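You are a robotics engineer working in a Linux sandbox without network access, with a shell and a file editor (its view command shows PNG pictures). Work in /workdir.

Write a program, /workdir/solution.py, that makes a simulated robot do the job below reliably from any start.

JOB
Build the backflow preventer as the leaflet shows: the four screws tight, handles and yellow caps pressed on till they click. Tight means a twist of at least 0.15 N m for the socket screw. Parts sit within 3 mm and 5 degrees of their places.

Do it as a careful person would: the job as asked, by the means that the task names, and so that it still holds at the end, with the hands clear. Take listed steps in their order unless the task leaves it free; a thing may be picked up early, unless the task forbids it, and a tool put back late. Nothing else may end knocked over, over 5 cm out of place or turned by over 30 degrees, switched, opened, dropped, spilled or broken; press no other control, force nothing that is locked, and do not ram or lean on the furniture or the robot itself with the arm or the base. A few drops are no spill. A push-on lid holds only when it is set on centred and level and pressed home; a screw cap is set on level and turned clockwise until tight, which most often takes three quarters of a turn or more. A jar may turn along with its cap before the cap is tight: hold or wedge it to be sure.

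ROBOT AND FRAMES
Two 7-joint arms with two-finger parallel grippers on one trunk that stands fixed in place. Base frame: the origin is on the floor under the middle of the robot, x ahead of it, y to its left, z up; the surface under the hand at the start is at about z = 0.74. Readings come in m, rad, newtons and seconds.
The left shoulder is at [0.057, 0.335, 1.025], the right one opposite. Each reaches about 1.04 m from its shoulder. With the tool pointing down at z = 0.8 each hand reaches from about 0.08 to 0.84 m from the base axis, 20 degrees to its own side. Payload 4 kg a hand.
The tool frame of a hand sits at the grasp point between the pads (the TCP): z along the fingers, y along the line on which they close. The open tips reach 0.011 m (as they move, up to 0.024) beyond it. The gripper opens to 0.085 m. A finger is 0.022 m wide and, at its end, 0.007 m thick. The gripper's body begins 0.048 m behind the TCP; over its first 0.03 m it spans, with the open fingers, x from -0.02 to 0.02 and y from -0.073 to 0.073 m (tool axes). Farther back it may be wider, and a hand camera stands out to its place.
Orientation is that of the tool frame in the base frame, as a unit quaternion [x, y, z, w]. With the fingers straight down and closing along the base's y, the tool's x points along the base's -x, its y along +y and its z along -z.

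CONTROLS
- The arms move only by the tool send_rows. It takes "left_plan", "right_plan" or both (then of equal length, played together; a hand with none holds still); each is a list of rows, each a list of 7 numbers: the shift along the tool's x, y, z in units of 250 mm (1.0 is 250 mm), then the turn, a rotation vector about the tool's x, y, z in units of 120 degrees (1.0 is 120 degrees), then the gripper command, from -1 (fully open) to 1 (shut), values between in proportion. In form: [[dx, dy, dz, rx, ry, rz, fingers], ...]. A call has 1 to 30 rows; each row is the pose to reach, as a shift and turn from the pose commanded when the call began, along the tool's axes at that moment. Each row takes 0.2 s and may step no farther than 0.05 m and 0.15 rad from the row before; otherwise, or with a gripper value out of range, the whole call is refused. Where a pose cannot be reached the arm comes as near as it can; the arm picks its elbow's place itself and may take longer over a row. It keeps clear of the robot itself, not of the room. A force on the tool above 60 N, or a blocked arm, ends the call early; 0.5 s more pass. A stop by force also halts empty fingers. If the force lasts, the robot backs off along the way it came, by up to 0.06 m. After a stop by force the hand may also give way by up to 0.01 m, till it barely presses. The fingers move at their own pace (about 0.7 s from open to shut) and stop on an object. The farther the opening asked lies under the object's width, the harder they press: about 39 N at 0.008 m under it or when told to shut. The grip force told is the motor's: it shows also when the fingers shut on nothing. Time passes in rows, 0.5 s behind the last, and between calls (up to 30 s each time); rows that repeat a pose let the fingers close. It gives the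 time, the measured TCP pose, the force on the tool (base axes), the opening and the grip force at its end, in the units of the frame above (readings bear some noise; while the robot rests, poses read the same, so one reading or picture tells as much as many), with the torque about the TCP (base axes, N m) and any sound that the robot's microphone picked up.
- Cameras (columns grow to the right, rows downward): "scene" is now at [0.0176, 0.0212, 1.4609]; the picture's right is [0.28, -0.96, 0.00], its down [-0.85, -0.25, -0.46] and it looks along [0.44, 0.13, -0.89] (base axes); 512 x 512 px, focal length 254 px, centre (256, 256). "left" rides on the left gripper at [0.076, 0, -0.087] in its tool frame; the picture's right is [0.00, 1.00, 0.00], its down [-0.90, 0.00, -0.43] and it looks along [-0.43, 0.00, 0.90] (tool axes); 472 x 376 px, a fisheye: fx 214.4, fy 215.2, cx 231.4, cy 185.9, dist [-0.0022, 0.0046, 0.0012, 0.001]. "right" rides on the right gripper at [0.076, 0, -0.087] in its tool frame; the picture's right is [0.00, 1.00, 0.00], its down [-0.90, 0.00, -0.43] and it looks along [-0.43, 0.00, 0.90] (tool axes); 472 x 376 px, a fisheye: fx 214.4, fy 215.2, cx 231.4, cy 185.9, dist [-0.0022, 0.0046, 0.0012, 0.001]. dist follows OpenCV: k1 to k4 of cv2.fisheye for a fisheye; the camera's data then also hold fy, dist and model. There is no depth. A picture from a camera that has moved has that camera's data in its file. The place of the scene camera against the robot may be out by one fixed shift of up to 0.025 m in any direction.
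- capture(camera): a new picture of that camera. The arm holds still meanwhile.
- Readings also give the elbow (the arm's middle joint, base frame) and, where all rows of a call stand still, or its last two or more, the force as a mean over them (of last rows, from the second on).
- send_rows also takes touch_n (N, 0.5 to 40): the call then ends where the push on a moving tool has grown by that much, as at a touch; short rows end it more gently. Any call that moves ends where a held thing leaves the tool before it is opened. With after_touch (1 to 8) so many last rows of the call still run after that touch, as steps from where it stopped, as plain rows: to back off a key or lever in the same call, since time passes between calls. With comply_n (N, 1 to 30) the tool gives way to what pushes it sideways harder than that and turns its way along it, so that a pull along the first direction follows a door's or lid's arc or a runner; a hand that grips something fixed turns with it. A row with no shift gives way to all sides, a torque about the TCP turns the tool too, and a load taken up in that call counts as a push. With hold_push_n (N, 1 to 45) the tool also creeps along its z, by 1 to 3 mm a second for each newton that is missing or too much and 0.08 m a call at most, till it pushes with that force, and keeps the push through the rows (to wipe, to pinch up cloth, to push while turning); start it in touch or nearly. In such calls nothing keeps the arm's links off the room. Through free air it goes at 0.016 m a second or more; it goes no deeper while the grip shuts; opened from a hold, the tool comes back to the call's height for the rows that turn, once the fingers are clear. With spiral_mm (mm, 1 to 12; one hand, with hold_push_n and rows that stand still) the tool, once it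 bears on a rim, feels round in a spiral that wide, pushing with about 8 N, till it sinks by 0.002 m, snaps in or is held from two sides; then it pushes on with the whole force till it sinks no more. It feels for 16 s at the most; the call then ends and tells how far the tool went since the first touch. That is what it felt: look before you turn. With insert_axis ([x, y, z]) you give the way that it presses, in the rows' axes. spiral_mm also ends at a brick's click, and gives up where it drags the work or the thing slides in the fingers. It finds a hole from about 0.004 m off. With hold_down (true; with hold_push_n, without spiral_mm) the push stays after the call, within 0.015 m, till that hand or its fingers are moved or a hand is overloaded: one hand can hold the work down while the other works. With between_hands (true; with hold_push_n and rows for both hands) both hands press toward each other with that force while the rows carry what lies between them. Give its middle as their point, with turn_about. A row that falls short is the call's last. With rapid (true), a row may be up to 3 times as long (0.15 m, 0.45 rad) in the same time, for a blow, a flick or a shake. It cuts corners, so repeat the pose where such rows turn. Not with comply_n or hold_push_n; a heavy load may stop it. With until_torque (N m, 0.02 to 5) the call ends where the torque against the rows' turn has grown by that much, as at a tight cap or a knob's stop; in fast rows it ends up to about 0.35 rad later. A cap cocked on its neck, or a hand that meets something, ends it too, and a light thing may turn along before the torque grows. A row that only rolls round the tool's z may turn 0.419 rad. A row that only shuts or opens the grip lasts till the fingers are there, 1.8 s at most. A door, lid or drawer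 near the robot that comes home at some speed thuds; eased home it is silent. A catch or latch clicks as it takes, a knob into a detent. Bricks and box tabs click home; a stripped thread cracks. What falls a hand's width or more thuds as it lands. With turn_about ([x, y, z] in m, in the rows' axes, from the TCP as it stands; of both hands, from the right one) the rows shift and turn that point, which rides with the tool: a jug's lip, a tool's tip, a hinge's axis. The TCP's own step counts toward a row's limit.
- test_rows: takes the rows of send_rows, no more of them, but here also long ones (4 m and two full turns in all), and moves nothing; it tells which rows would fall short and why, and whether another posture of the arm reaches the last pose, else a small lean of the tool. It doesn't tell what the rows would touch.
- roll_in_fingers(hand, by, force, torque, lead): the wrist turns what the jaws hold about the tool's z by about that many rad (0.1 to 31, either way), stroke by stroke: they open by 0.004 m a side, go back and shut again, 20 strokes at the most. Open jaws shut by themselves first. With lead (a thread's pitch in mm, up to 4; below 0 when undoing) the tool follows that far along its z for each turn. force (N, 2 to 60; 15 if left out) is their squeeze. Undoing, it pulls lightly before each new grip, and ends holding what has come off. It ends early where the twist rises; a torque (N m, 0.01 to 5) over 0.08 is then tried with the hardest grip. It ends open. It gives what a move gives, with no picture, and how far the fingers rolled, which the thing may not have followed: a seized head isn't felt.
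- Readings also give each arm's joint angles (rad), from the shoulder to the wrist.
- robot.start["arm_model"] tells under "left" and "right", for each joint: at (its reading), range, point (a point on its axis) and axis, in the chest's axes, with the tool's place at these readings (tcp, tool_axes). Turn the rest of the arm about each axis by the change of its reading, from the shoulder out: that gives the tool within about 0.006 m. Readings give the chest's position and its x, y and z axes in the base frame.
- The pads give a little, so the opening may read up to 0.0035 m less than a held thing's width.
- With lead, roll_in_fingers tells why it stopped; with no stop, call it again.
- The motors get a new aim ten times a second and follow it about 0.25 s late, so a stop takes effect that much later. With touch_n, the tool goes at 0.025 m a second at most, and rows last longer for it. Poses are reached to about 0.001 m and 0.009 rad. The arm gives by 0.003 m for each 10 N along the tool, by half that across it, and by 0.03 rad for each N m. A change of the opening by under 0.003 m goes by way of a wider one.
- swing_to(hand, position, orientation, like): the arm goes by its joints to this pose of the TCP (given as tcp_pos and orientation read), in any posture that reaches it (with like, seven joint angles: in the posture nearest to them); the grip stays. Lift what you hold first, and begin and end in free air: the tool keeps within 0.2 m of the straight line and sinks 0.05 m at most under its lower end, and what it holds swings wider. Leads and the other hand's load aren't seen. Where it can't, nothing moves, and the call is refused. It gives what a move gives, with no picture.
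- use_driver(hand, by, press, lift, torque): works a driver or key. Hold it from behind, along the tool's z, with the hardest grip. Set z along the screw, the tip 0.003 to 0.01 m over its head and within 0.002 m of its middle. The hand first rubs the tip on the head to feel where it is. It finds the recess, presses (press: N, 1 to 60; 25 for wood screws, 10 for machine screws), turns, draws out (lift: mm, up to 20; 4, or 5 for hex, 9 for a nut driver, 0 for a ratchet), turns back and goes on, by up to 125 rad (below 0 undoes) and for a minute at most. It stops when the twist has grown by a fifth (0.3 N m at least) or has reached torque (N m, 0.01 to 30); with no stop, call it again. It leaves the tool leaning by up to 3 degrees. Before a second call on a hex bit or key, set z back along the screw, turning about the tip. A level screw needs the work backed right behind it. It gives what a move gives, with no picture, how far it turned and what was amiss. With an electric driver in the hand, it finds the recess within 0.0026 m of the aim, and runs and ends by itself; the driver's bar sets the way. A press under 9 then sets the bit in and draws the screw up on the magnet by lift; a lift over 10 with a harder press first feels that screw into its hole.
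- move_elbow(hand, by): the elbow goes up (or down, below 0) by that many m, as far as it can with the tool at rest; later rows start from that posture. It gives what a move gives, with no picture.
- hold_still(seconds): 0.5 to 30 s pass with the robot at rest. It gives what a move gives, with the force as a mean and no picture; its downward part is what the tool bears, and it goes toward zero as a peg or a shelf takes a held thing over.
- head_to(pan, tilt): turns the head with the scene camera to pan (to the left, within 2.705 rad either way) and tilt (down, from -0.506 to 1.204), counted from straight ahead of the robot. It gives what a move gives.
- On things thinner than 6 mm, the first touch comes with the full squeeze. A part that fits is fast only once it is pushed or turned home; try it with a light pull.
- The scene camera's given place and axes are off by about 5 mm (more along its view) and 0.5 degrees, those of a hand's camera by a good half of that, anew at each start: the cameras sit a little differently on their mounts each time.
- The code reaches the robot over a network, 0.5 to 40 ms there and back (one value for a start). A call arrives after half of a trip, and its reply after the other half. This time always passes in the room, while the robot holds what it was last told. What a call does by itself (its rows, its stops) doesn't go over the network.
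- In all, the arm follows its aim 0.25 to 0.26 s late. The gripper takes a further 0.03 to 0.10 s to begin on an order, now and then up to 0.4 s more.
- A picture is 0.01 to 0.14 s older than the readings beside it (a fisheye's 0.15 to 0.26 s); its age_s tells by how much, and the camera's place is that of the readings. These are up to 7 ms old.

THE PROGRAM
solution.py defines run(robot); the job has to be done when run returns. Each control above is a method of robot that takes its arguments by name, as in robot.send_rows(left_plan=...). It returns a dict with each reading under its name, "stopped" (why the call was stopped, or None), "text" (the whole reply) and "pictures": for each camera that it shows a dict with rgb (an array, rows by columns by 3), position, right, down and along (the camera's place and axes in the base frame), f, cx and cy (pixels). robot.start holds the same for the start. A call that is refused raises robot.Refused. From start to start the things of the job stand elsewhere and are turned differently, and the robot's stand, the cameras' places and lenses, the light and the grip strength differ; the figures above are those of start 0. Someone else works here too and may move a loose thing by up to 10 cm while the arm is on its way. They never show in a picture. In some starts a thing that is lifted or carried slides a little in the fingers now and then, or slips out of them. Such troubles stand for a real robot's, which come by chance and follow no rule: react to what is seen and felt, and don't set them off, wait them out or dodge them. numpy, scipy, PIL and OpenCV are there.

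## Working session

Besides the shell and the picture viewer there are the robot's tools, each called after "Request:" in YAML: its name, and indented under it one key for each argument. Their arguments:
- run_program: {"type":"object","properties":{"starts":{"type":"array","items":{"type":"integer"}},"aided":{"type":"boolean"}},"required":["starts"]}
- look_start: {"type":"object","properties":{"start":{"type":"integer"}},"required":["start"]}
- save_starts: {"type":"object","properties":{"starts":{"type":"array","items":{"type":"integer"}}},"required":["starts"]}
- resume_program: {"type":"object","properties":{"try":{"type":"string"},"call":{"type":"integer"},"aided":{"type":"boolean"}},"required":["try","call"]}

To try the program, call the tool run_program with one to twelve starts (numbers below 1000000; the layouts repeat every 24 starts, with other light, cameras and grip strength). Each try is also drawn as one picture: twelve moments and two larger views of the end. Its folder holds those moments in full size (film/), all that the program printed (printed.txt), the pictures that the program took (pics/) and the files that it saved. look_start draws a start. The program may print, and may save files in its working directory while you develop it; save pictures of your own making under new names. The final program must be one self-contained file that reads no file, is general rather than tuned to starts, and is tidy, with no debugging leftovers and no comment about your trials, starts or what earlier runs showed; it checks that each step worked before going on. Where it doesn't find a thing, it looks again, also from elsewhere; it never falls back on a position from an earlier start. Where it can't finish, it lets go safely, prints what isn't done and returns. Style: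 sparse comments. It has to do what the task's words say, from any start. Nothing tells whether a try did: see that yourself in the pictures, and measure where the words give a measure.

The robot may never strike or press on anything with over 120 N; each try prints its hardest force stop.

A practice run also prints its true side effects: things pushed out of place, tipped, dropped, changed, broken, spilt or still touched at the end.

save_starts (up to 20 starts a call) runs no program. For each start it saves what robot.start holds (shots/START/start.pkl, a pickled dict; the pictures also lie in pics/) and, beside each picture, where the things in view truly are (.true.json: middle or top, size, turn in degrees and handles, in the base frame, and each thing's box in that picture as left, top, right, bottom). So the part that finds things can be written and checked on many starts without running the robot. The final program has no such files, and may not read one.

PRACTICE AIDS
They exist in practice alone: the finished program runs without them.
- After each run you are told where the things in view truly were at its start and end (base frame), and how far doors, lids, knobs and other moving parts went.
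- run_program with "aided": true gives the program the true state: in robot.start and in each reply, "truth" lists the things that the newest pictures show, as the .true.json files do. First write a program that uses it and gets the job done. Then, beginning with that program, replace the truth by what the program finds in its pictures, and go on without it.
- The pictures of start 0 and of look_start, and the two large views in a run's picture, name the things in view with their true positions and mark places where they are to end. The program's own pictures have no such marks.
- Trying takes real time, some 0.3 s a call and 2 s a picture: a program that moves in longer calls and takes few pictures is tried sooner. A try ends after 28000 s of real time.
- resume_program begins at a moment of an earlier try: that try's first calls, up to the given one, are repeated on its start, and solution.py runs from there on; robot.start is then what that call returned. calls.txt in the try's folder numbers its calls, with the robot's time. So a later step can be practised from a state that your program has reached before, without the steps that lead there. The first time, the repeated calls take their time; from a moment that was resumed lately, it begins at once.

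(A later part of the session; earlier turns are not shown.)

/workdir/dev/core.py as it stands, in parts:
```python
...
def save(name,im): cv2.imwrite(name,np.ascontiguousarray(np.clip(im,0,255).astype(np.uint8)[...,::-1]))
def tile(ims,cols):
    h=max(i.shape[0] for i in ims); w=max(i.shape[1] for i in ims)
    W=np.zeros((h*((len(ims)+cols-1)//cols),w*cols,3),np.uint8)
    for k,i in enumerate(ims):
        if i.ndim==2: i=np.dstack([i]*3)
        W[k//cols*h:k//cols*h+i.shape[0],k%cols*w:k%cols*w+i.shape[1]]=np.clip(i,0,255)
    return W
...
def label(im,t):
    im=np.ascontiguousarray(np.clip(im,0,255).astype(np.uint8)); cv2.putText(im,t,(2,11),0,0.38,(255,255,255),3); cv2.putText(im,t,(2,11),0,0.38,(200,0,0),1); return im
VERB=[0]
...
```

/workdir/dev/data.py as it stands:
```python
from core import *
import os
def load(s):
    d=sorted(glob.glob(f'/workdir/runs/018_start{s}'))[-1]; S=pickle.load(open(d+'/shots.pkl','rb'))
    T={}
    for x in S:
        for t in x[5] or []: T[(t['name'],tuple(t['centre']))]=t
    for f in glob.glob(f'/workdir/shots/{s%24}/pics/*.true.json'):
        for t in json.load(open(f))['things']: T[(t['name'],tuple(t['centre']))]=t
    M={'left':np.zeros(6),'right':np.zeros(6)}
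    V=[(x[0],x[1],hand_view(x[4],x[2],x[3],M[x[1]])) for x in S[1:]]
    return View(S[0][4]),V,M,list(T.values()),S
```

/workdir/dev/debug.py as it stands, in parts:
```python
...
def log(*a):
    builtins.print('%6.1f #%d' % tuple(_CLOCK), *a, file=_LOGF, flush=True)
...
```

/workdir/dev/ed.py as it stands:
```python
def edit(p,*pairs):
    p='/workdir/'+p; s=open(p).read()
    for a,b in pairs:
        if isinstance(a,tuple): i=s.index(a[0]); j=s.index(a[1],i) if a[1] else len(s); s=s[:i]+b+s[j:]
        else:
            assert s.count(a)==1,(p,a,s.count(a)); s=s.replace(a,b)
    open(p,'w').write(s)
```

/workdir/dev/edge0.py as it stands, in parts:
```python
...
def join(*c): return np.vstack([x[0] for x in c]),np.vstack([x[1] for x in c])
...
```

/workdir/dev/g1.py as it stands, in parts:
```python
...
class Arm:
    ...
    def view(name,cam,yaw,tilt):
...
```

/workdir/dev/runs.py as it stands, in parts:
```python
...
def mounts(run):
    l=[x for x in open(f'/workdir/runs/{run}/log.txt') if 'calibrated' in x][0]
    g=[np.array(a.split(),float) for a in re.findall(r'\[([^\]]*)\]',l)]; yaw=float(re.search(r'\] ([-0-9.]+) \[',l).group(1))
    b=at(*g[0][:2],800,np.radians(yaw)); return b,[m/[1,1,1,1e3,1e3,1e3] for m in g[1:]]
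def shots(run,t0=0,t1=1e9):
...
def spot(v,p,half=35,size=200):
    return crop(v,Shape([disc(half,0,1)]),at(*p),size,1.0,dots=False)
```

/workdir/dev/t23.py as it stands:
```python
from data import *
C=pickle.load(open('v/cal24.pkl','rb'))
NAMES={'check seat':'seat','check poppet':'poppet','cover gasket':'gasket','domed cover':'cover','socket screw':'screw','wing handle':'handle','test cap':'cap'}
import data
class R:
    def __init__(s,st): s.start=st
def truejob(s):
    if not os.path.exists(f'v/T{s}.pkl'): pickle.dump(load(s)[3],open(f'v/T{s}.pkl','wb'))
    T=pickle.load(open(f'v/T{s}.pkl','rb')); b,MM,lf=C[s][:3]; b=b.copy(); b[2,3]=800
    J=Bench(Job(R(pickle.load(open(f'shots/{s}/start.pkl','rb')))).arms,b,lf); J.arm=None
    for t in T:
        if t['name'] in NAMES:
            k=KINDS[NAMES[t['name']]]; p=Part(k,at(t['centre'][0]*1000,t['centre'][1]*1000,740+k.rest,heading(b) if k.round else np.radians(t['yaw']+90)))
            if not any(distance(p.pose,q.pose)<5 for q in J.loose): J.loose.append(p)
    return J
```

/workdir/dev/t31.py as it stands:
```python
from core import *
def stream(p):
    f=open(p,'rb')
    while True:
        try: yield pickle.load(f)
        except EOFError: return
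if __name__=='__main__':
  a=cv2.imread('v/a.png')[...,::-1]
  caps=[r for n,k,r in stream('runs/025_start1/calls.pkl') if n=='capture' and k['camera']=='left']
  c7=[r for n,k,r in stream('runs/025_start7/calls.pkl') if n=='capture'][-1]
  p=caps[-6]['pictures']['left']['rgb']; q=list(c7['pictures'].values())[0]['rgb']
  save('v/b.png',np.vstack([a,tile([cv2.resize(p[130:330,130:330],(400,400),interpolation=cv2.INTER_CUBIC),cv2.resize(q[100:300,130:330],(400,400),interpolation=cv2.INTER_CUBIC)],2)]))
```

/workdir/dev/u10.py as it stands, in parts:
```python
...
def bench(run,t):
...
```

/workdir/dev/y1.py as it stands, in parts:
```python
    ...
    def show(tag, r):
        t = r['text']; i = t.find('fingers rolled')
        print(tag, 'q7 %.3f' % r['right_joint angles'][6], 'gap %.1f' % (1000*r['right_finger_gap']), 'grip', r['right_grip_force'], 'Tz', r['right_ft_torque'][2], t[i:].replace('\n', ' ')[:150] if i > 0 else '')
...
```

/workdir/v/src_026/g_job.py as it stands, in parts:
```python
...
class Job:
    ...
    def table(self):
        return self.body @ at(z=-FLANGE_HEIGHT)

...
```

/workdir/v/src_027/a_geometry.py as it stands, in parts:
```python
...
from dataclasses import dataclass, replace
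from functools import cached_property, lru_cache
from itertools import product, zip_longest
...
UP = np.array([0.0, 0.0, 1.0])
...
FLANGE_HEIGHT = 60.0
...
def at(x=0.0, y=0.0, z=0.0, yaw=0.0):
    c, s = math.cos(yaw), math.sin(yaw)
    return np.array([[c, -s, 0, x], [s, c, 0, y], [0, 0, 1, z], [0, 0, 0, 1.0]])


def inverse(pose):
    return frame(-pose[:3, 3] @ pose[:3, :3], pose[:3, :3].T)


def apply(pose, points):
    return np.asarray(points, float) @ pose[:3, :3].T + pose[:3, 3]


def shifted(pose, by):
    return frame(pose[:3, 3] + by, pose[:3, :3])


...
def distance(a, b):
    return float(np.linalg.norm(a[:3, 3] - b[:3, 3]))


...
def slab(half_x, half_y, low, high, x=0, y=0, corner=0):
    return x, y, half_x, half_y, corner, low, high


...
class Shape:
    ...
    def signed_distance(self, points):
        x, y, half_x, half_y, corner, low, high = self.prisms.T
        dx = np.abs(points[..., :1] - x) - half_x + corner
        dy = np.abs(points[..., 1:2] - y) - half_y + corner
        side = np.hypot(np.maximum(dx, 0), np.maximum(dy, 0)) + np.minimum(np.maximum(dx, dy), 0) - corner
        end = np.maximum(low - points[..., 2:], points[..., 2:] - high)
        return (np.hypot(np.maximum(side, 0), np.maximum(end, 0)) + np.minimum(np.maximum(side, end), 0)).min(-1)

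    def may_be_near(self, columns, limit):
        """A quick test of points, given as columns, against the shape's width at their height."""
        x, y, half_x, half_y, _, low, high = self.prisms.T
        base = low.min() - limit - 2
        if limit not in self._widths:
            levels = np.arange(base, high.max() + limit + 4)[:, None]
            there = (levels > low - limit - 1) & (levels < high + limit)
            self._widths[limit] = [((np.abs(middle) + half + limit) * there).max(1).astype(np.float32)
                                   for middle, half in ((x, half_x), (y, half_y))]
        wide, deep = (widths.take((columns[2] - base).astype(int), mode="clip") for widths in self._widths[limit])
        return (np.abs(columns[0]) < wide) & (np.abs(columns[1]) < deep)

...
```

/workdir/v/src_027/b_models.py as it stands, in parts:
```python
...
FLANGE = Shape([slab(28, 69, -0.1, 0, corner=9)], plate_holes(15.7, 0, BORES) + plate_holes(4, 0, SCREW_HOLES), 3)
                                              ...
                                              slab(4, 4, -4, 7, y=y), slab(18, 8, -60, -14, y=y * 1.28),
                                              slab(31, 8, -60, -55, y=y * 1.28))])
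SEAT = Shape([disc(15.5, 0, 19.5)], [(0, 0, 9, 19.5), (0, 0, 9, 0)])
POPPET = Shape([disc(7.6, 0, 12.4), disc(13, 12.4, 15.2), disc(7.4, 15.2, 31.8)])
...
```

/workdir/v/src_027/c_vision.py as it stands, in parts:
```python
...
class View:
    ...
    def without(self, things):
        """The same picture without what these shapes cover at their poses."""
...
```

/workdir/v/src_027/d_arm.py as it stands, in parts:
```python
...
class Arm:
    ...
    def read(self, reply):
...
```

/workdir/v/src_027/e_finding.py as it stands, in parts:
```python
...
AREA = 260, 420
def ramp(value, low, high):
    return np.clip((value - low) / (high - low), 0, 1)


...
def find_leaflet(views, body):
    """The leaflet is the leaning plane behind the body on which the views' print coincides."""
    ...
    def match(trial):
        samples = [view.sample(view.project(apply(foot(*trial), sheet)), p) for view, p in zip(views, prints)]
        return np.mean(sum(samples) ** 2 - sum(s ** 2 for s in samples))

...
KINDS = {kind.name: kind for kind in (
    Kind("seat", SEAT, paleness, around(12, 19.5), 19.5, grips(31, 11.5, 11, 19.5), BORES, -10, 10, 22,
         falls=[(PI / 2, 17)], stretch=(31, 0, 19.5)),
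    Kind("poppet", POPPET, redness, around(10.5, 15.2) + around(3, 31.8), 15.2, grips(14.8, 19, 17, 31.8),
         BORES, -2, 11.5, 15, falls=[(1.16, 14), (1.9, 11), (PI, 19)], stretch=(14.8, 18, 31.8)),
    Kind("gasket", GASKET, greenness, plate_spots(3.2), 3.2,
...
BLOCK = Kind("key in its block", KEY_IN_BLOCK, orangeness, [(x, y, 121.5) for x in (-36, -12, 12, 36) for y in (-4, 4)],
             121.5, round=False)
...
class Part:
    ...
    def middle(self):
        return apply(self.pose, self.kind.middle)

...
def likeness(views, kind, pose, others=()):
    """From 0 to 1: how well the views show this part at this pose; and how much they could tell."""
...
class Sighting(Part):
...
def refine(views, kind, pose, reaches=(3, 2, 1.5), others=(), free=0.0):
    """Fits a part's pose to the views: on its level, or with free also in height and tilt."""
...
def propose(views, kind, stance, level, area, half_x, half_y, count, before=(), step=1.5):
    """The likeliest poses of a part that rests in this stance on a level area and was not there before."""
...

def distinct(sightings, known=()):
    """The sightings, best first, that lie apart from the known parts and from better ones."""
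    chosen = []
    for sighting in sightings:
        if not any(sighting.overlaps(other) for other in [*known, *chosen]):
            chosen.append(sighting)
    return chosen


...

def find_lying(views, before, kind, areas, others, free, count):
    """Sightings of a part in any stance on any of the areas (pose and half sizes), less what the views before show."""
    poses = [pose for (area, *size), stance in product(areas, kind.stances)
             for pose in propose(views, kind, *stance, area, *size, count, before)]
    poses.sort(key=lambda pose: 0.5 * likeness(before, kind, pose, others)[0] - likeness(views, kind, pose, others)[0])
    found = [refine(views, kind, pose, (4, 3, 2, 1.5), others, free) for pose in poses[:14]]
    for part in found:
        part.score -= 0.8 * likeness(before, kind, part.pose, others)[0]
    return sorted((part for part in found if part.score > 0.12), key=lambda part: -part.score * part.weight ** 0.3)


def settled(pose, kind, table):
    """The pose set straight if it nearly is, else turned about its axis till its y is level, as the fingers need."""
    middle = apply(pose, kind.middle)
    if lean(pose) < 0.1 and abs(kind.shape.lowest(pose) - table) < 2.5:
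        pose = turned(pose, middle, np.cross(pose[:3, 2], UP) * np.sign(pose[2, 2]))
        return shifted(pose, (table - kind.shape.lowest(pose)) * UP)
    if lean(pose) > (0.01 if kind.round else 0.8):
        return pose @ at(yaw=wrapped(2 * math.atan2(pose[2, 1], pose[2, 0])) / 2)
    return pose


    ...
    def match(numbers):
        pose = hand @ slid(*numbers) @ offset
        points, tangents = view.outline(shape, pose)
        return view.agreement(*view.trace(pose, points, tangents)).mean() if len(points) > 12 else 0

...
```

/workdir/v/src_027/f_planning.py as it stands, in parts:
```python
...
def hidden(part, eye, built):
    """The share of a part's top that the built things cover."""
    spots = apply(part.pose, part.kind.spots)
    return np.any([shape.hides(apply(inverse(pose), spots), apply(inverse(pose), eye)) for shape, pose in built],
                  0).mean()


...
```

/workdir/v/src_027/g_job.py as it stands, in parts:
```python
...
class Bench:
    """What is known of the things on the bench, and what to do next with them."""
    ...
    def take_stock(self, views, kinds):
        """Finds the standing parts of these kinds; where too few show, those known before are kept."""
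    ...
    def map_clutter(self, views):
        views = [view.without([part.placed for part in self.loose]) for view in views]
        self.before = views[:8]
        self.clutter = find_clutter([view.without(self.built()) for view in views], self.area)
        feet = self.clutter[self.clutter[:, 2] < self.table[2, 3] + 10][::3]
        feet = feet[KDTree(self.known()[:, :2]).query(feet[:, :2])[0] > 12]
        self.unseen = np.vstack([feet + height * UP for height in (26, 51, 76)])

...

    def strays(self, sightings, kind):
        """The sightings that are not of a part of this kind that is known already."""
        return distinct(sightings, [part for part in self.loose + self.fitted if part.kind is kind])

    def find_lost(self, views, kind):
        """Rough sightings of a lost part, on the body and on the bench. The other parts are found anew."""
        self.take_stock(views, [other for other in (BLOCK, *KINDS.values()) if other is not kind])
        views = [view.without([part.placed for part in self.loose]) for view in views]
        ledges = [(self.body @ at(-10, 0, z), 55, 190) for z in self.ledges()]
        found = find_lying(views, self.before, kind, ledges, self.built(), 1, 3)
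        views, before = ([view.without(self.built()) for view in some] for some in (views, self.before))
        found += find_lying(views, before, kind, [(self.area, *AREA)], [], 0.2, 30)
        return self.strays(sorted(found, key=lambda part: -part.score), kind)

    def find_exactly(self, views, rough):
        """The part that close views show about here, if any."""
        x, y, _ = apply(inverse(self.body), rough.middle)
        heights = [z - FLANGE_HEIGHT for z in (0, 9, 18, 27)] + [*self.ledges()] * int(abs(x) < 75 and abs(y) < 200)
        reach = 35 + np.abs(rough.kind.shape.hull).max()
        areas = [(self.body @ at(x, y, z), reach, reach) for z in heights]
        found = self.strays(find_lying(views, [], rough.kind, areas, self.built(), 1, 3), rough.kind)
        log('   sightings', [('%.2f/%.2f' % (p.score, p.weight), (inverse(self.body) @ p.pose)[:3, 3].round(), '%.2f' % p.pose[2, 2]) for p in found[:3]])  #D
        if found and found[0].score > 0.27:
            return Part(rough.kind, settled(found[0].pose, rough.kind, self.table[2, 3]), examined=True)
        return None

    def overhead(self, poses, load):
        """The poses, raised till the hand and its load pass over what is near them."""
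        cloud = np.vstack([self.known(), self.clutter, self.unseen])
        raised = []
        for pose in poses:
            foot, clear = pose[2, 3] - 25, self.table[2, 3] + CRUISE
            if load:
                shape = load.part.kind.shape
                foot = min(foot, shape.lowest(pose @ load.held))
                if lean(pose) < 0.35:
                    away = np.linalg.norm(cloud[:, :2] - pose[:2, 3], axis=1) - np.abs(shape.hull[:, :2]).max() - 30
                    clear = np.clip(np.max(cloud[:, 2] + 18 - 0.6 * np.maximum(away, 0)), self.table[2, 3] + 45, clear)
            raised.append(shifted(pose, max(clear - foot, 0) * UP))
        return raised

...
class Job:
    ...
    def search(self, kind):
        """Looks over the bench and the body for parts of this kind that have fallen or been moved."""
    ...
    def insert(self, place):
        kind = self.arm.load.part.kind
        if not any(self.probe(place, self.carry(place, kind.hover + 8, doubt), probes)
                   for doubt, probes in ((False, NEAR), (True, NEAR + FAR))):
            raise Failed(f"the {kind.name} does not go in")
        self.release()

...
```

```bash
cd /workdir && cat dev/runs.py dev/core.py dev/u10.py; ls runs | cut -c1-3 | sort | uniq -c | tr '\n' ' '
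```

```text
from t31 import *
import re
def mounts(run):
    l=[x for x in open(f'/workdir/runs/{run}/log.txt') if 'calibrated' in x][0]
    g=[np.array(a.split(),float) for a in re.findall(r'\[([^\]]*)\]',l)]; yaw=float(re.search(r'\] ([-0-9.]+) \[',l).group(1))
    b=at(*g[0][:2],800,np.radians(yaw)); return b,[m/[1,1,1,1e3,1e3,1e3] for m in g[1:]]
def shots(run,t0=0,t1=1e9):
    b,ms=mounts(run); M={}; last=None; out=[]; now=0
    for n,k,r in stream(f'/workdir/runs/{run}/calls.pkl'):
        if isinstance(r,str): continue
        now=r.get('time',now)
        if 'left_tcp_pos' in r: last=r
        if n=='capture' and k['camera']!='scene':
            sd=k['camera']
            if sd not in M: M[sd]=ms[len(M)]
            if t0<=now<=t1:
                P=frame(1000*np.array(last[sd+'_tcp_pos']),Rotation.from_quat(last[sd+'_orientation']).as_matrix())
                v=hand_view(r['pictures'][sd],P,1000*last[sd+'_finger_gap'],M[sd]); v.t=now; v.tool=P; v.side=sd; v.truth=r.get('truth',()); v.gap=1000*last[sd+'_finger_gap']; out.append(v)
    return b,out
def spot(v,p,half=35,size=200):
    return crop(v,Shape([disc(half,0,1)]),at(*p),size,1.0,dots=False)
import glob,pickle,time,json,sys
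for _f in sorted(glob.glob('/workdir/src/*.py')): exec(compile(open(_f).read(),_f,'exec'),globals())
np.set_printoptions(precision=2,suppress=True,linewidth=170)
def save(name,im): cv2.imwrite(name,np.ascontiguousarray(np.clip(im,0,255).astype(np.uint8)[...,::-1]))
def tile(ims,cols):
    h=max(i.shape[0] for i in ims); w=max(i.shape[1] for i in ims)
    W=np.zeros((h*((len(ims)+cols-1)//cols),w*cols,3),np.uint8)
    for k,i in enumerate(ims):
        if i.ndim==2: i=np.dstack([i]*3)
        W[k//cols*h:k//cols*h+i.shape[0],k%cols*w:k%cols*w+i.shape[1]]=np.clip(i,0,255)
    return W
def crop(view,shape,pose,size=200,pad=1.35,others=(),dots=True,gamma=1.0):
    pts=view.project(apply(pose,shape.surface(5))); c=(pts.min(0)+pts.max(0))/2; h=max((pts.max(0)-pts.min(0)).max()/2*pad,8)
    u=np.linspace(-h,h,size); im=view.sample(np.dstack(np.meshgrid(u,u))+c); im=np.ascontiguousarray((255*(np.clip(im,0,255)/255)**gamma).astype(np.uint8))
    if dots:
        for p in view.project(apply(pose,view.outline(shape,pose,others)[0])): 
            q=((p-c)/h+1)/2*(size-1); cv2.circle(im,(int(round(q[0])),int(round(q[1]))),0,(255,0,255),-1)
    return im
def label(im,t):
    im=np.ascontiguousarray(np.clip(im,0,255).astype(np.uint8)); cv2.putText(im,t,(2,11),0,0.38,(255,255,255),3); cv2.putText(im,t,(2,11),0,0.38,(200,0,0),1); return im
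VERB=[0]
def log(*a):
    if VERB[0]: print(*a)
from runs import *
import core
from t23 import R
def bench(run,t):
    b,ms=mounts(run); st=next(stream(f'runs/{run}/calls.pkl'))[2]
    B=Bench(Job(R(st)).arms,b,b@at(100,0,-60))
    L=open(f'runs/{run}/log.txt').read().split('\n'); cur=None
    for l in L:
        if not l.strip() or float(l.split()[0])>t: continue
        m=re.search(r'PLAN (\w+) .* -> \[(.*)\]',l)
        if m: cur=Part(KINDS[m.group(1)],b@at(*map(float,m.group(2).split())))
        if 'inspect' in l: B.fitted.append(cur)
    return B
if __name__=='__main__':
  for run,t0,t1,k in (('026_start16',430,447,'screw'),('026_start16',477,495,'screw'),('026_start23',1160,1180,'handle'))[int(sys.argv[1])::2]:
    b,V=shots(run,t0,t1); V=[v for v in V if v.gap>80][:8]; V0=shots(run,0,120)[1]
    B=bench(run,t0); K=KINDS[k]; F=B.fitted; B.fitted=[]; B.take_stock(V0[:15],[BLOCK,*KINDS.values()]); B.map_clutter(V0[:15]); B.fitted=F; B.loose=[]
    B.take_stock(V,[K]); B.loose=[p for p in B.loose if p.score>0.4]; print(' standing',[(p.pose[:2,3],round(p.score,2)) for p in B.loose])
    t=time.time(); F=B.find_lost(V,K); print('%.0fs'%(time.time()-t),len(B.loose))
    for p in F[:6]: print('   %.2f %.2f'%(p.score,p.weight),p.middle,p.pose[:3,2])
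      1 003       1 004       1 005       1 006       1 007       1 008       1 009       1 010       1 011       1 012       1 013       1 014       1 015       8 016       1 017      12 018       3 019       4 020       1 021       3 022       3 023       2 024       2 025      12 026      12 027 
```

```bash
cd /workdir && export OMP_NUM_THREADS=1 OPENBLAS_NUM_THREADS=1 && cat > dev/w1.py <<'EOF'
# collect examine sets with truth from run 027
from runs import *
import ast
NAMES={'check seat':'seat','check poppet':'poppet','cover gasket':'gasket','domed cover':'cover','socket screw':'screw','wing handle':'handle','test cap':'cap'}
def cases(run):
    b,V=shots(run); L=open(f'runs/{run}/log.txt').read().split('\n'); out=[]
    for l in L:
        m=re.match(r' *([0-9.]+) #\d+ EXAMINED (\w+) (\d) .*TRUE (.*)',l)
        if m:
            t=float(m.group(1)); n=int(m.group(3)); vs=[v for v in V if v.t<=t+0.06][-n-1:-1]
            out.append((run,t,m.group(2),vs,ast.literal_eval(m.group(4))))
    return b,out
if __name__=='__main__':
    ims=[]
    for s,t in ((2,183),(5,404),(4,229),(3,254),(1,447),(2,561),(1,229)):
        b,C=cases(f'027_start{s}'); c=min(C,key=lambda c:abs(c[1]-t))
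        for v in c[3]: ims.append(label(spot(v,np.array(c[4]['centre'])*1000,16 if c[2]=='cap' else 30,170),f'{s} {c[2]} tilt {c[4]["tilt"]}'))
    save('w1.png',tile(ims,8))
EOF
timeout 550 python3 dev/w1.py
```

```text
(no output)
```

View /workdir/w1.png

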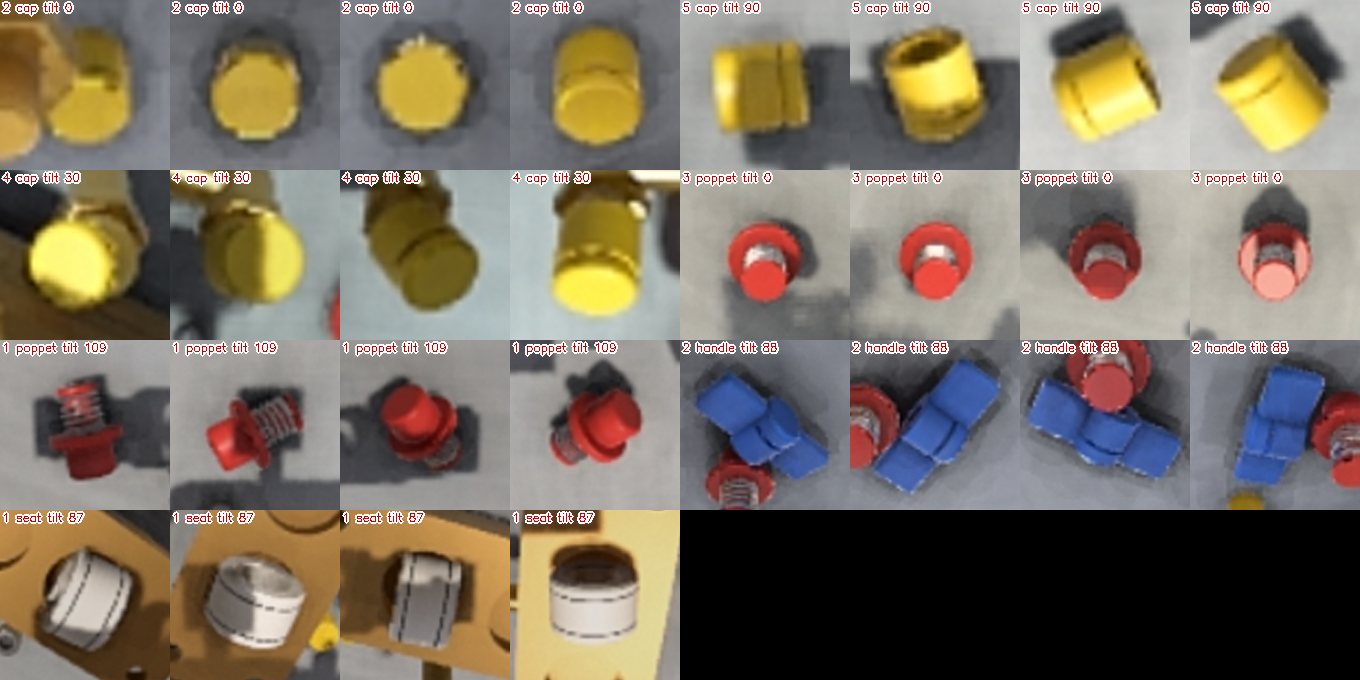

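```bash
cd /workdir && export OMP_NUM_THREADS=1 OPENBLAS_NUM_THREADS=1 && cat dev/t23.py | head -30; cat > dev/w2.py <<'EOF'
# cache the survey result of a run
from runs import *
from t23 import R
import os
def survey(run):
    f=f'/workdir/cache/{run}.pkl'; b,ms=mounts(run); st=next(stream(f'/workdir/runs/{run}/calls.pkl'))[2]
    t0=float([x for x in open(f'/workdir/runs/{run}/log.txt') if 'calibrated' in x][0].split()[0])
    if not os.path.exists(f):
        V=shots(run,0,t0+0.1)[1]; V=V[:15]+V[-1:]
        lf=find_leaflet(V[3:8],b); B=Bench(Job(R(st)).arms,b,lf)
        for l in open(f'/workdir/runs/{run}/log.txt'):
            m=re.search(r'found (.*) [-0-9.]+ \[(.*)\] (-?\d+)',l)
            if m and float(l.split()[0])<=t0+0.1: B.loose.append(Part(KINDS.get(m.group(1),BLOCK),at(*map(float,m.group(2).split()),np.radians(float(m.group(3))))))
        B.map_clutter(V); pickle.dump((lf,[(p.kind.name,p.pose) for p in B.loose],B.clutter,B.unseen),open(f,'wb'))
    lf,loose,cl,un=pickle.load(open(f,'rb')); B=Bench(Job(R(st)).arms,b,lf)
    B.loose=[Part(KINDS.get(n,BLOCK),p) for n,p in loose]; B.clutter,B.unseen=cl,un; B.t0=t0
    return B
def state(run,t,before=False):
    B=survey(run); cur=None; b=B.body
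    if before: B.before=[v.without([p.placed for p in B.loose]) for v in shots(run,0,B.t0)[1][:8]]
    for l in open(f'/workdir/runs/{run}/log.txt'):
        if not l.strip() or not re.match(r' *[0-9.]+ #',l) or float(l.split()[0])>=t-0.01: continue
        m=re.search(r'PLAN (\w+) .*\+\d+ \[(.*)\] -> (\[(.*)\]|None)',l)
        if m:
            src=b@at(*map(float,m.group(2).split())); B.loose=[p for p in B.loose if not(p.kind.name==m.group(1) and distance(p.pose,src)<8)]
            if m.group(4): cur=Part(KINDS[m.group(1)],b@at(*map(float,m.group(4).split())))
        if ' DONE' in l and cur: B.fitted.append(cur); cur=None
    return B
if __name__=='__main__':
    os.makedirs('/workdir/cache',exist_ok=True)
    for r in sys.argv[1:]: B=survey(r); print(r,len(B.loose),len(B.clutter),flush=True)
EOF
(timeout 550 python3 dev/w2.py 027_start{0,1,2,3,4,5} &  timeout 550 python3 dev/w2.py 027_start{6,7,8,9,10,11}; wait)
```

```text
from data import *
C=pickle.load(open('v/cal24.pkl','rb'))
NAMES={'check seat':'seat','check poppet':'poppet','cover gasket':'gasket','domed cover':'cover','socket screw':'screw','wing handle':'handle','test cap':'cap'}
import data
class R:
    def __init__(s,st): s.start=st
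def truejob(s):
    if not os.path.exists(f'v/T{s}.pkl'): pickle.dump(load(s)[3],open(f'v/T{s}.pkl','wb'))
    T=pickle.load(open(f'v/T{s}.pkl','rb')); b,MM,lf=C[s][:3]; b=b.copy(); b[2,3]=800
    J=Bench(Job(R(pickle.load(open(f'shots/{s}/start.pkl','rb')))).arms,b,lf); J.arm=None
    for t in T:
        if t['name'] in NAMES:
            k=KINDS[NAMES[t['name']]]; p=Part(k,at(t['centre'][0]*1000,t['centre'][1]*1000,740+k.rest,heading(b) if k.round else np.radians(t['yaw']+90)))
            if not any(distance(p.pose,q.pose)<5 for q in J.loose): J.loose.append(p)
    return J
027_start0 16 3499
027_start6 16 2333
027_start7 16 2358
027_start1 16 2932
027_start8 16 2232
027_start2 16 4419
027_start9 16 3397
027_start3 16 3336
027_start10 16 3912
027_start4 16 3287
027_start11 16 2446
027_start5 16 2932
```

```bash
cd /workdir && export OMP_NUM_THREADS=1 OPENBLAS_NUM_THREADS=1 && cat > dev/w3.py <<'EOF'
from w1 import *
ims=[]
for s,t in ((0,233),(1,229),(3,476)):
    b,C=cases(f'027_start{s}'); c=min(C,key=lambda c:abs(c[1]-t))
    for v in c[3]: ims.append(label(spot(v,np.array(c[4]['centre'])*1000,22,300),f'{s} {c[2]} tilt {c[4]["tilt"]}'))
save('w1.png',tile(ims,4))
b,V=shots('027_start1',0,40); v=V[6]; save('w2.png',cv2.resize(np.hstack([V[6].rgb,V[7].rgb]),None,fx=1.5,fy=1.5,interpolation=cv2.INTER_CUBIC))
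EOF
timeout 550 python3 dev/w3.py
```

```text
(no output)
```

View /workdir/w1.png

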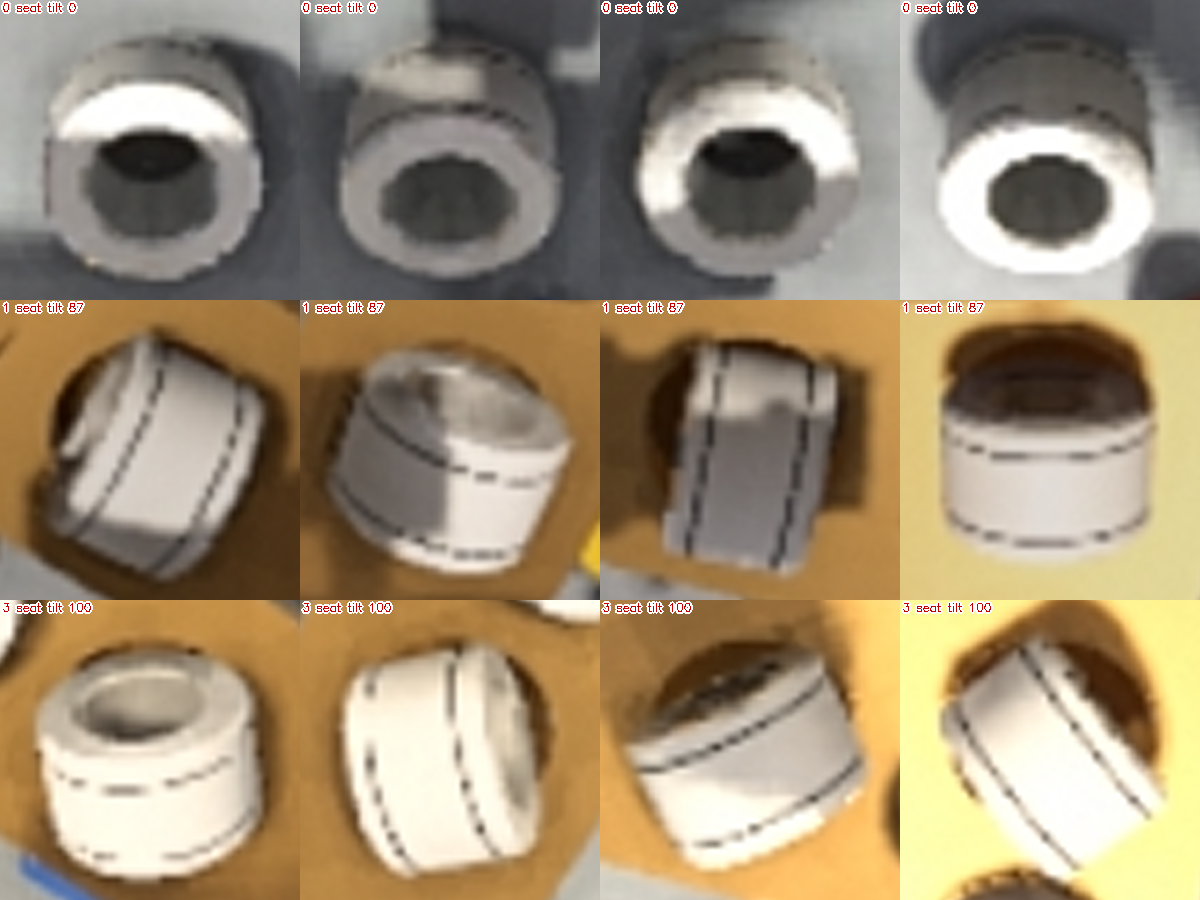

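View /workdir/w2.png

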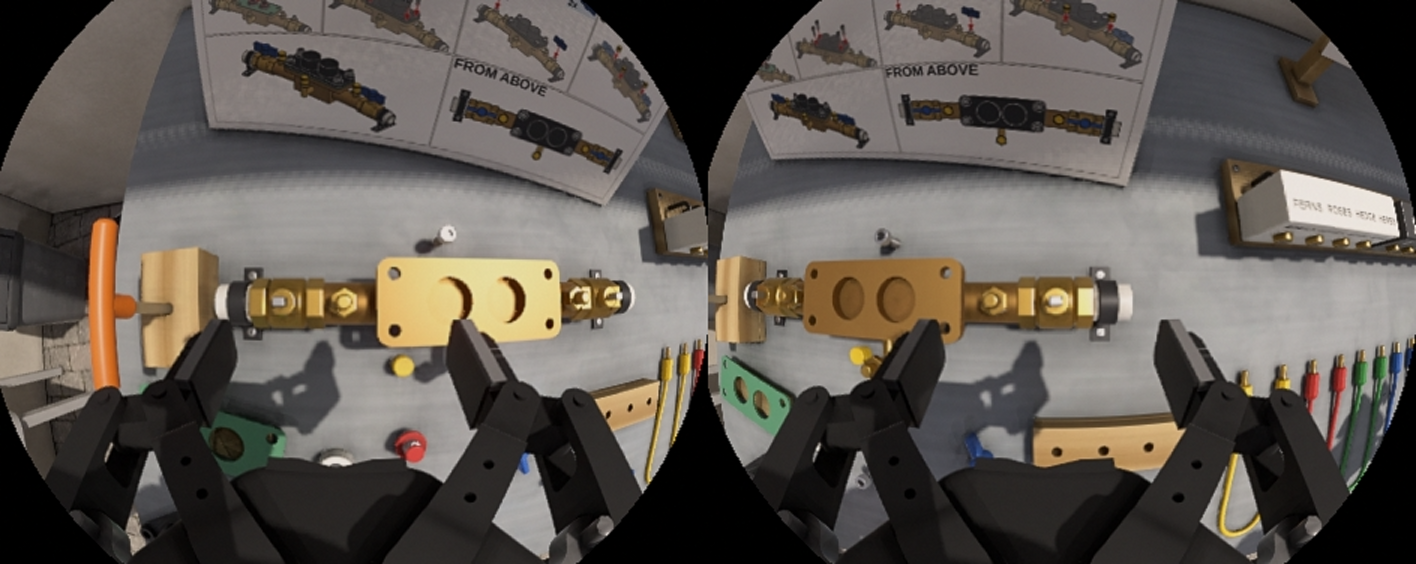

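```bash
cd /workdir && export OMP_NUM_THREADS=1 OPENBLAS_NUM_THREADS=1 && cat dev/ed.py && python3 - <<'EOF'
import sys; sys.path.insert(0,'dev')
from ed import edit
edit('src/a_geometry.py',
("""    def may_be_near(self""","""    def contains(self, points):
        \"\"\"Which points lie well inside the shape, and not in one of its holes.\"\"\"
        inside = self.signed_distance(points) < -1
        for x, y, radius, _ in self.holes:
            inside &= np.hypot(points[:, 0] - x, points[:, 1] - y) > radius + 1
        return inside

    def may_be_near(self"""))
edit('src/b_models.py',
("""slab(31, 8, -60, -55, y=y * 1.28))])""","""slab(31, 8, -60, -55, y=y * 1.28))], FLANGE.holes)"""),
("[(0, 0, 9, 19.5), (0, 0, 9, 0)])","[(0, 0, 9, 19.5), (0, 0, 9, 0), (0, 0, 15.5, 3.5), (0, 0, 15.5, 16)])"))
edit('src/e_finding.py',
(("def find_lying(","def settled("),'''def plausibility(views, part, table, built):
    """From 0 to 1: whether there is room for the part at its pose, and whether the views can tell."""
    points = part.points[::3]
    inside = np.any([shape.contains(apply(inverse(pose), points)) for shape, pose in built], 0)
    room = ramp(inside.mean(), 0.3, 0.08) * ramp(points[:, 2].min() - table, -4, -1)
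    return room and room * ramp(np.mean([hidden(part, view.eye, built) for view in views]), 1, 0.6)


def find_lying(views, before, kind, areas, others, free, count, plausible):
    """Sightings of a part in any stance on any of the areas (pose and half sizes), less what the views before show."""
    def rough(pose):
        return likeness(views, kind, pose, others)[0] - 0.5 * likeness(before, kind, pose, others)[0]

    found = []
    for stance in kind.stances:
        poses = [pose for area, *size in areas for pose in propose(views, kind, *stance, area, *size, count, before)]
        poses = sorted((pose for pose in poses if plausible(Part(kind, shifted(pose, 5 * free * UP)))), key=rough)
        found += [refine(views, kind, pose, (4, 3, 2, 1.5), others, free) for pose in poses[-5:]]
    for part in found:
        part.score = (part.score - 0.8 * likeness(before, kind, part.pose, others)[0]) * plausible(part)
    return [part for part in found if part.score > 0.12]


'''))
edit('src/g_job.py',
(("    def strays(","    def overhead("),'''    def strays(self, sightings, kind):
        """The sightings, best first, that are not of a part that is known already."""
        sightings = sorted(sightings, key=lambda part: -part.score * part.weight ** 0.15)
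        return distinct(sightings, [part for part in self.loose + self.fitted if part.kind is kind])

    def find_lost(self, views, kind):
        """Rough sightings of a lost part, on the body and on the bench. The other parts are found anew."""
        self.take_stock(views, [other for other in (BLOCK, *KINDS.values()) if other is not kind])
        views = [view.without([part.placed for part in self.loose]) for view in views]
        plausible = partial(plausibility, views, table=self.table[2, 3], built=self.built())
        ledges = [(self.body @ at(-10, 0, z), 55, 190) for z in self.ledges()]
        found = find_lying(views, self.before, kind, ledges, self.built(), 1, 3, plausible)
        views, before = ([view.without(self.built()) for view in some] for some in (views, self.before))
        found += find_lying(views, before, kind, [(self.area, *AREA)], [], 0, 30, plausible)
        return self.strays(found, kind)

    def find_exactly(self, views, rough):
        """The part that close views show about here, if any. It most likely lies flat on the table."""
        kind, built = rough.kind, self.built()
        x, y, _ = apply(inverse(self.body), rough.middle)
        heights = [z - FLANGE_HEIGHT for z in (0, 9, 18, 27)] + [*self.ledges()] * int(abs(x) < 75 and abs(y) < 200)
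        reach = 30 + np.abs(kind.shape.hull).max()
        areas = [(self.body @ at(x, y, z), reach, reach) for z in heights]
        plausible = partial(plausibility, views, table=self.table[2, 3], built=built)
        others = built + [part.placed for part in self.loose if distance(part.pose, rough.pose) < 100]
        flat = find_lying(views, [], kind, areas[:1], others, 0, 3, plausible)
        propped = [replace(part, score=0.8 * part.score)
                   for part in find_lying(views, [], kind, areas, others, 1, 3, plausible)]
        found = self.strays(flat + propped, kind)
        log('   sightings', *['\\n      %s %.2f/%.0f %s %.2f' % ('flat' if p in flat else 'prop', p.score, p.weight, p.middle.round(1), p.pose[2, 2]) for p in sorted(flat + propped, key=lambda p: -p.score * p.weight ** 0.15)[:5]])  #D
        if found and found[0].score > 0.25:
            return Part(kind, settled(found[0].pose, kind, self.table[2, 3]), examined=True)
        return None

'''))
edit('src/a_geometry.py',("cached_property, lru_cache","cached_property, lru_cache, partial"))
EOF
cat > dev/w4.py <<'EOF'
from w1 import *
from w2 import state
import core
for s in sys.argv[1:]:
    s,*ts=s.split(':'); run=s if '_' in s else f'027_start{s}'; b,C=cases(run); seen=[]
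    for _,t,k,vs,T in C:
        if ts and not any(abs(t-float(x))<2 for x in ts): continue
        c=np.array(T['centre'])*1000; aim=apply(vs[0].tool,(0,0,55)); near=np.linalg.norm((aim-c)[:2])<45
        if not ts and any(np.linalg.norm(aim-a)<12 for a in seen): continue
        seen.append(aim); B=state(run,t); K=KINDS[k]
        B.loose=[p for p in B.loose if p.kind is not K or not near or np.linalg.norm(p.middle-c)>20]
        aim=np.mean([apply(v.tool,(0,0,55)) for v in vs],0) if not near else c+(2,-2,0)
        t0=time.time(); core.VERB[0]=VERB[0]=0; out=[]
        import t31; t31.log=lambda *a: out.append(' '.join(map(str,a))); B.find_exactly.__func__.__globals__['log']=t31.log
        p=B.find_exactly(vs,Part(K,at(*(aim-K.middle))))
        print(s,t,k,'true',(c,T['tilt']) if near else 'none','->',p and (p.middle.round(1),round(np.degrees(np.arccos(p.pose[2,2])))),'%.0fs'%(time.time()-t0),*('\n'.join(o.split('\n')[:1+int(os.environ.get('N',3))]).replace('   sightings','') for o in out),flush=True)
EOF
sed -i 's/^from w1 import \*/from w1 import *\nimport os/' dev/w4.py
(timeout 550 python3 dev/w4.py 2 3 5 9 > o1.txt 2>&1 & timeout 550 python3 dev/w4.py 0 1 4 > o2.txt 2>&1; wait); cat o1.txt o2.txt | sed -e 's/array(//g' -e 's/  */ /g'
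```

```text
def edit(p,*pairs):
    p='/workdir/'+p; s=open(p).read()
    for a,b in pairs:
        if isinstance(a,tuple): i=s.index(a[0]); j=s.index(a[1],i) if a[1] else len(s); s=s[:i]+b+s[j:]
        else:
            assert s.count(a)==1,(p,a,s.count(a)); s=s.replace(a,b)
    open(p,'w').write(s)
2 183.2 cap true ([683., 34., 748.]), 0) -> ([682.9, 34.5, 747.8]), 0) 17s 
 flat 0.71/269 [682.9 34.5 747.8] 1.00 
 flat 0.64/458 [682.9 33.9 747.8] -1.00 
 prop 0.56/265 [683.2 34.1 747.2] 1.00 
2 561.3 handle true ([640., 69., 749.]), 88) -> ([640.1, 69.1, 748.3]), 90) 22s 
 flat 0.45/503 [640.1 69.1 748.3] 0.00 
 flat 0.42/518 [640.1 69. 748.3] 0.00 
 prop 0.35/504 [640.2 69. 748.8] -0.01 
3 254.1 poppet true ([381., 172., 756.]), 0) -> ([380.9, 171.9, 755.9]), 0) 14s 
 flat 0.75/411 [380.9 171.9 755.9] 1.00 
 flat 0.70/532 [381.1 171.7 755.9] -1.00 
 prop 0.59/413 [381. 171.8 756.6] 1.00 
3 476.5 seat true ([595., 111., 807.]), 100) -> ([594.3, 110.4, 808. ]), 91) 9s 
 prop 0.71/382 [595.2 69.1 800.2] 1.00 
 prop 0.49/481 [595.2 68.8 805.9] 1.00 
 prop 0.28/685 [594.3 110.4 808. ] -0.02 
5 233.2 handle true ([421., -88., 749.]), 0) -> ([420.8, -88.4, 749.2]), 0) 19s 
 flat 0.66/561 [420.8 -88.4 749.2] 1.00 
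 flat 0.58/661 [420.8 -88.4 749.2] -1.00 
 prop 0.53/553 [420.8 -88.4 749.2] 1.00 
5 404.4 cap true ([438., 29., 748.]), 90) -> ([438.4, 28.4, 747.8]), 0) 9s 
 flat 0.42/356 [438.4 28.4 747.8] 1.00 
 flat 0.33/563 [438. 28.2 747.8] -1.00 
 flat 0.31/491 [436.3 29.1 747.1] 0.05 
5 842.2 cap true none -> None 9s 
 prop 0.14/503 [ 587.2 -144.9 807.4] -0.14 
 prop 0.15/334 [ 595.9 -154.5 809.2] 0.98 
 prop 0.12/455 [ 602.6 -136.6 793.1] -1.00 
9 182.3 cap true ([559., -75., 748.]), 0) -> ([558.6, -76.1, 747.8]), 180) 15s 
 flat 0.54/350 [558.6 -76.1 747.8] -1.00 
 flat 0.53/170 [558.5 -75.7 747.8] 1.00 
 prop 0.44/350 [558.6 -75.9 749.3] -1.00 
9 683.7 handle true ([ 429., -174., 749.]), 0) -> ([ 429.4, -173.5, 749.2]), 0) 16s 
 flat 0.65/487 [ 429.4 -173.5 749.2] 1.00 
 flat 0.58/580 [ 429.4 -173.5 749.2] -1.00 
 prop 0.52/486 [ 429.5 -173.5 748.8] 1.00 
0 233.7 seat true ([275., -4., 750.]), 0) -> ([275. , -3.9, 749.8]), 0) 14s 
 flat 0.67/611 [275. -3.9 749.8] 1.00 
 prop 0.53/608 [275.1 -3.8 749.4] 1.00 
 prop 0.32/630 [276.1 -3.8 756.1] 0.99 
0 518.5 poppet true ([257., -44., 756.]), 0) -> ([257.1, -43.8, 755.9]), 0) 24s 
 flat 0.74/413 [257.1 -43.8 755.9] 1.00 
 flat 0.63/504 [257.3 -44. 755.9] -1.00 
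 flat 0.59/522 [233.5 -68.3 751.7] -0.32 
0 690.3 seat true none -> None 9s 
 flat 0.16/696 [240.3 -70. 755.2] 0.00 
 prop 0.15/683 [239.3 -71.1 757.5] 0.97 
 prop 0.12/733 [241.8 -47.5 777.8] 0.97
0 736.5 seat true none -> None 7s 
 flat 0.16/513 [ 358.9 -172.2 749.8] 1.00 
 flat 0.16/488 [ 325. -141.7 749.8] 1.00 
 flat 0.12/474 [ 302.3 -171.4 749.8] 1.00 
0 784.8 seat true none -> None 11s 
 flat 0.22/527 [ 334.3 -189.9 749.8] 1.00 
 flat 0.16/508 [ 360.2 -173.8 749.8] 1.00 
 prop 0.13/576 [ 326.7 -189. 757. ] 0.98 
0 911.2 seat true none -> None 7s 
 prop 0.13/655 [506.4 291. 818.5] 0.99
1 229.6 seat true ([545., 111., 807.]), 87) -> ([545.3, 111.4, 812.9]), 89) 7s 
 prop 0.30/710 [545.3 111.4 812.9] 0.03 
 prop 0.28/670 [544.9 109.9 809. ] 0.98 
 prop 0.25/563 [544.9 110. 803.1] 0.02 
1 447.3 poppet true ([375., 92., 752.]), 109) -> ([375.1, 92.1, 751.7]), 109) 15s 
 flat 0.58/576 [375.1 92.1 751.7] -0.32 
 prop 0.47/569 [375.1 92. 752.3] -0.34 
 flat 0.33/556 [375.4 92.3 752.9] 0.40 
1 736.9 seat true none -> None 6s 
 prop 0.10/548 [539.6 249.2 793.8] 1.00
4 229.5 cap true ([494., 86., 811.]), 30) -> ([494.3, 86. , 809.8]), 20) 13s 
 prop 0.52/339 [494.3 86. 809.8] 0.94 
 prop 0.46/344 [494.3 84.4 812. ] 0.96 
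 prop 0.31/552 [495.4 83.2 819.5] -0.94 
4 441.9 handle true ([471., -11., 749.]), 88) -> ([470.9, -11. , 748.3]), 90) 22s 
 flat 0.50/600 [470.9 -11. 748.3] 0.00 
 flat 0.49/574 [470.6 -11. 748.3] 0.00 
 prop 0.44/613 [470.5 -11.3 750.9] -0.03 
```

```bash
cd /workdir && export OMP_NUM_THREADS=1 OPENBLAS_NUM_THREADS=1 && cat > dev/w3.py <<'EOF'
from w1 import *
ims=[]
for s,t in ((2,561),(4,441),(5,233)):
    b,C=cases(f'027_start{s}'); c=min(C,key=lambda c:abs(c[1]-t))
    for v in c[3]:
        p=np.array(c[4]['centre'])*1000; e=v.eye-p
        ims.append(label(255*(np.clip(spot(v,p,20,280)/255,0,1))**0.7,f'{s} {c[2]} tilt {c[4]["tilt"]} view {np.degrees(np.arccos(e[2]/np.linalg.norm(e))):.0f} d {np.linalg.norm(e):.0f}'))
save('w1.png',tile(ims,4))
EOF
timeout 550 python3 dev/w3.py
```

```text
(no output)
```

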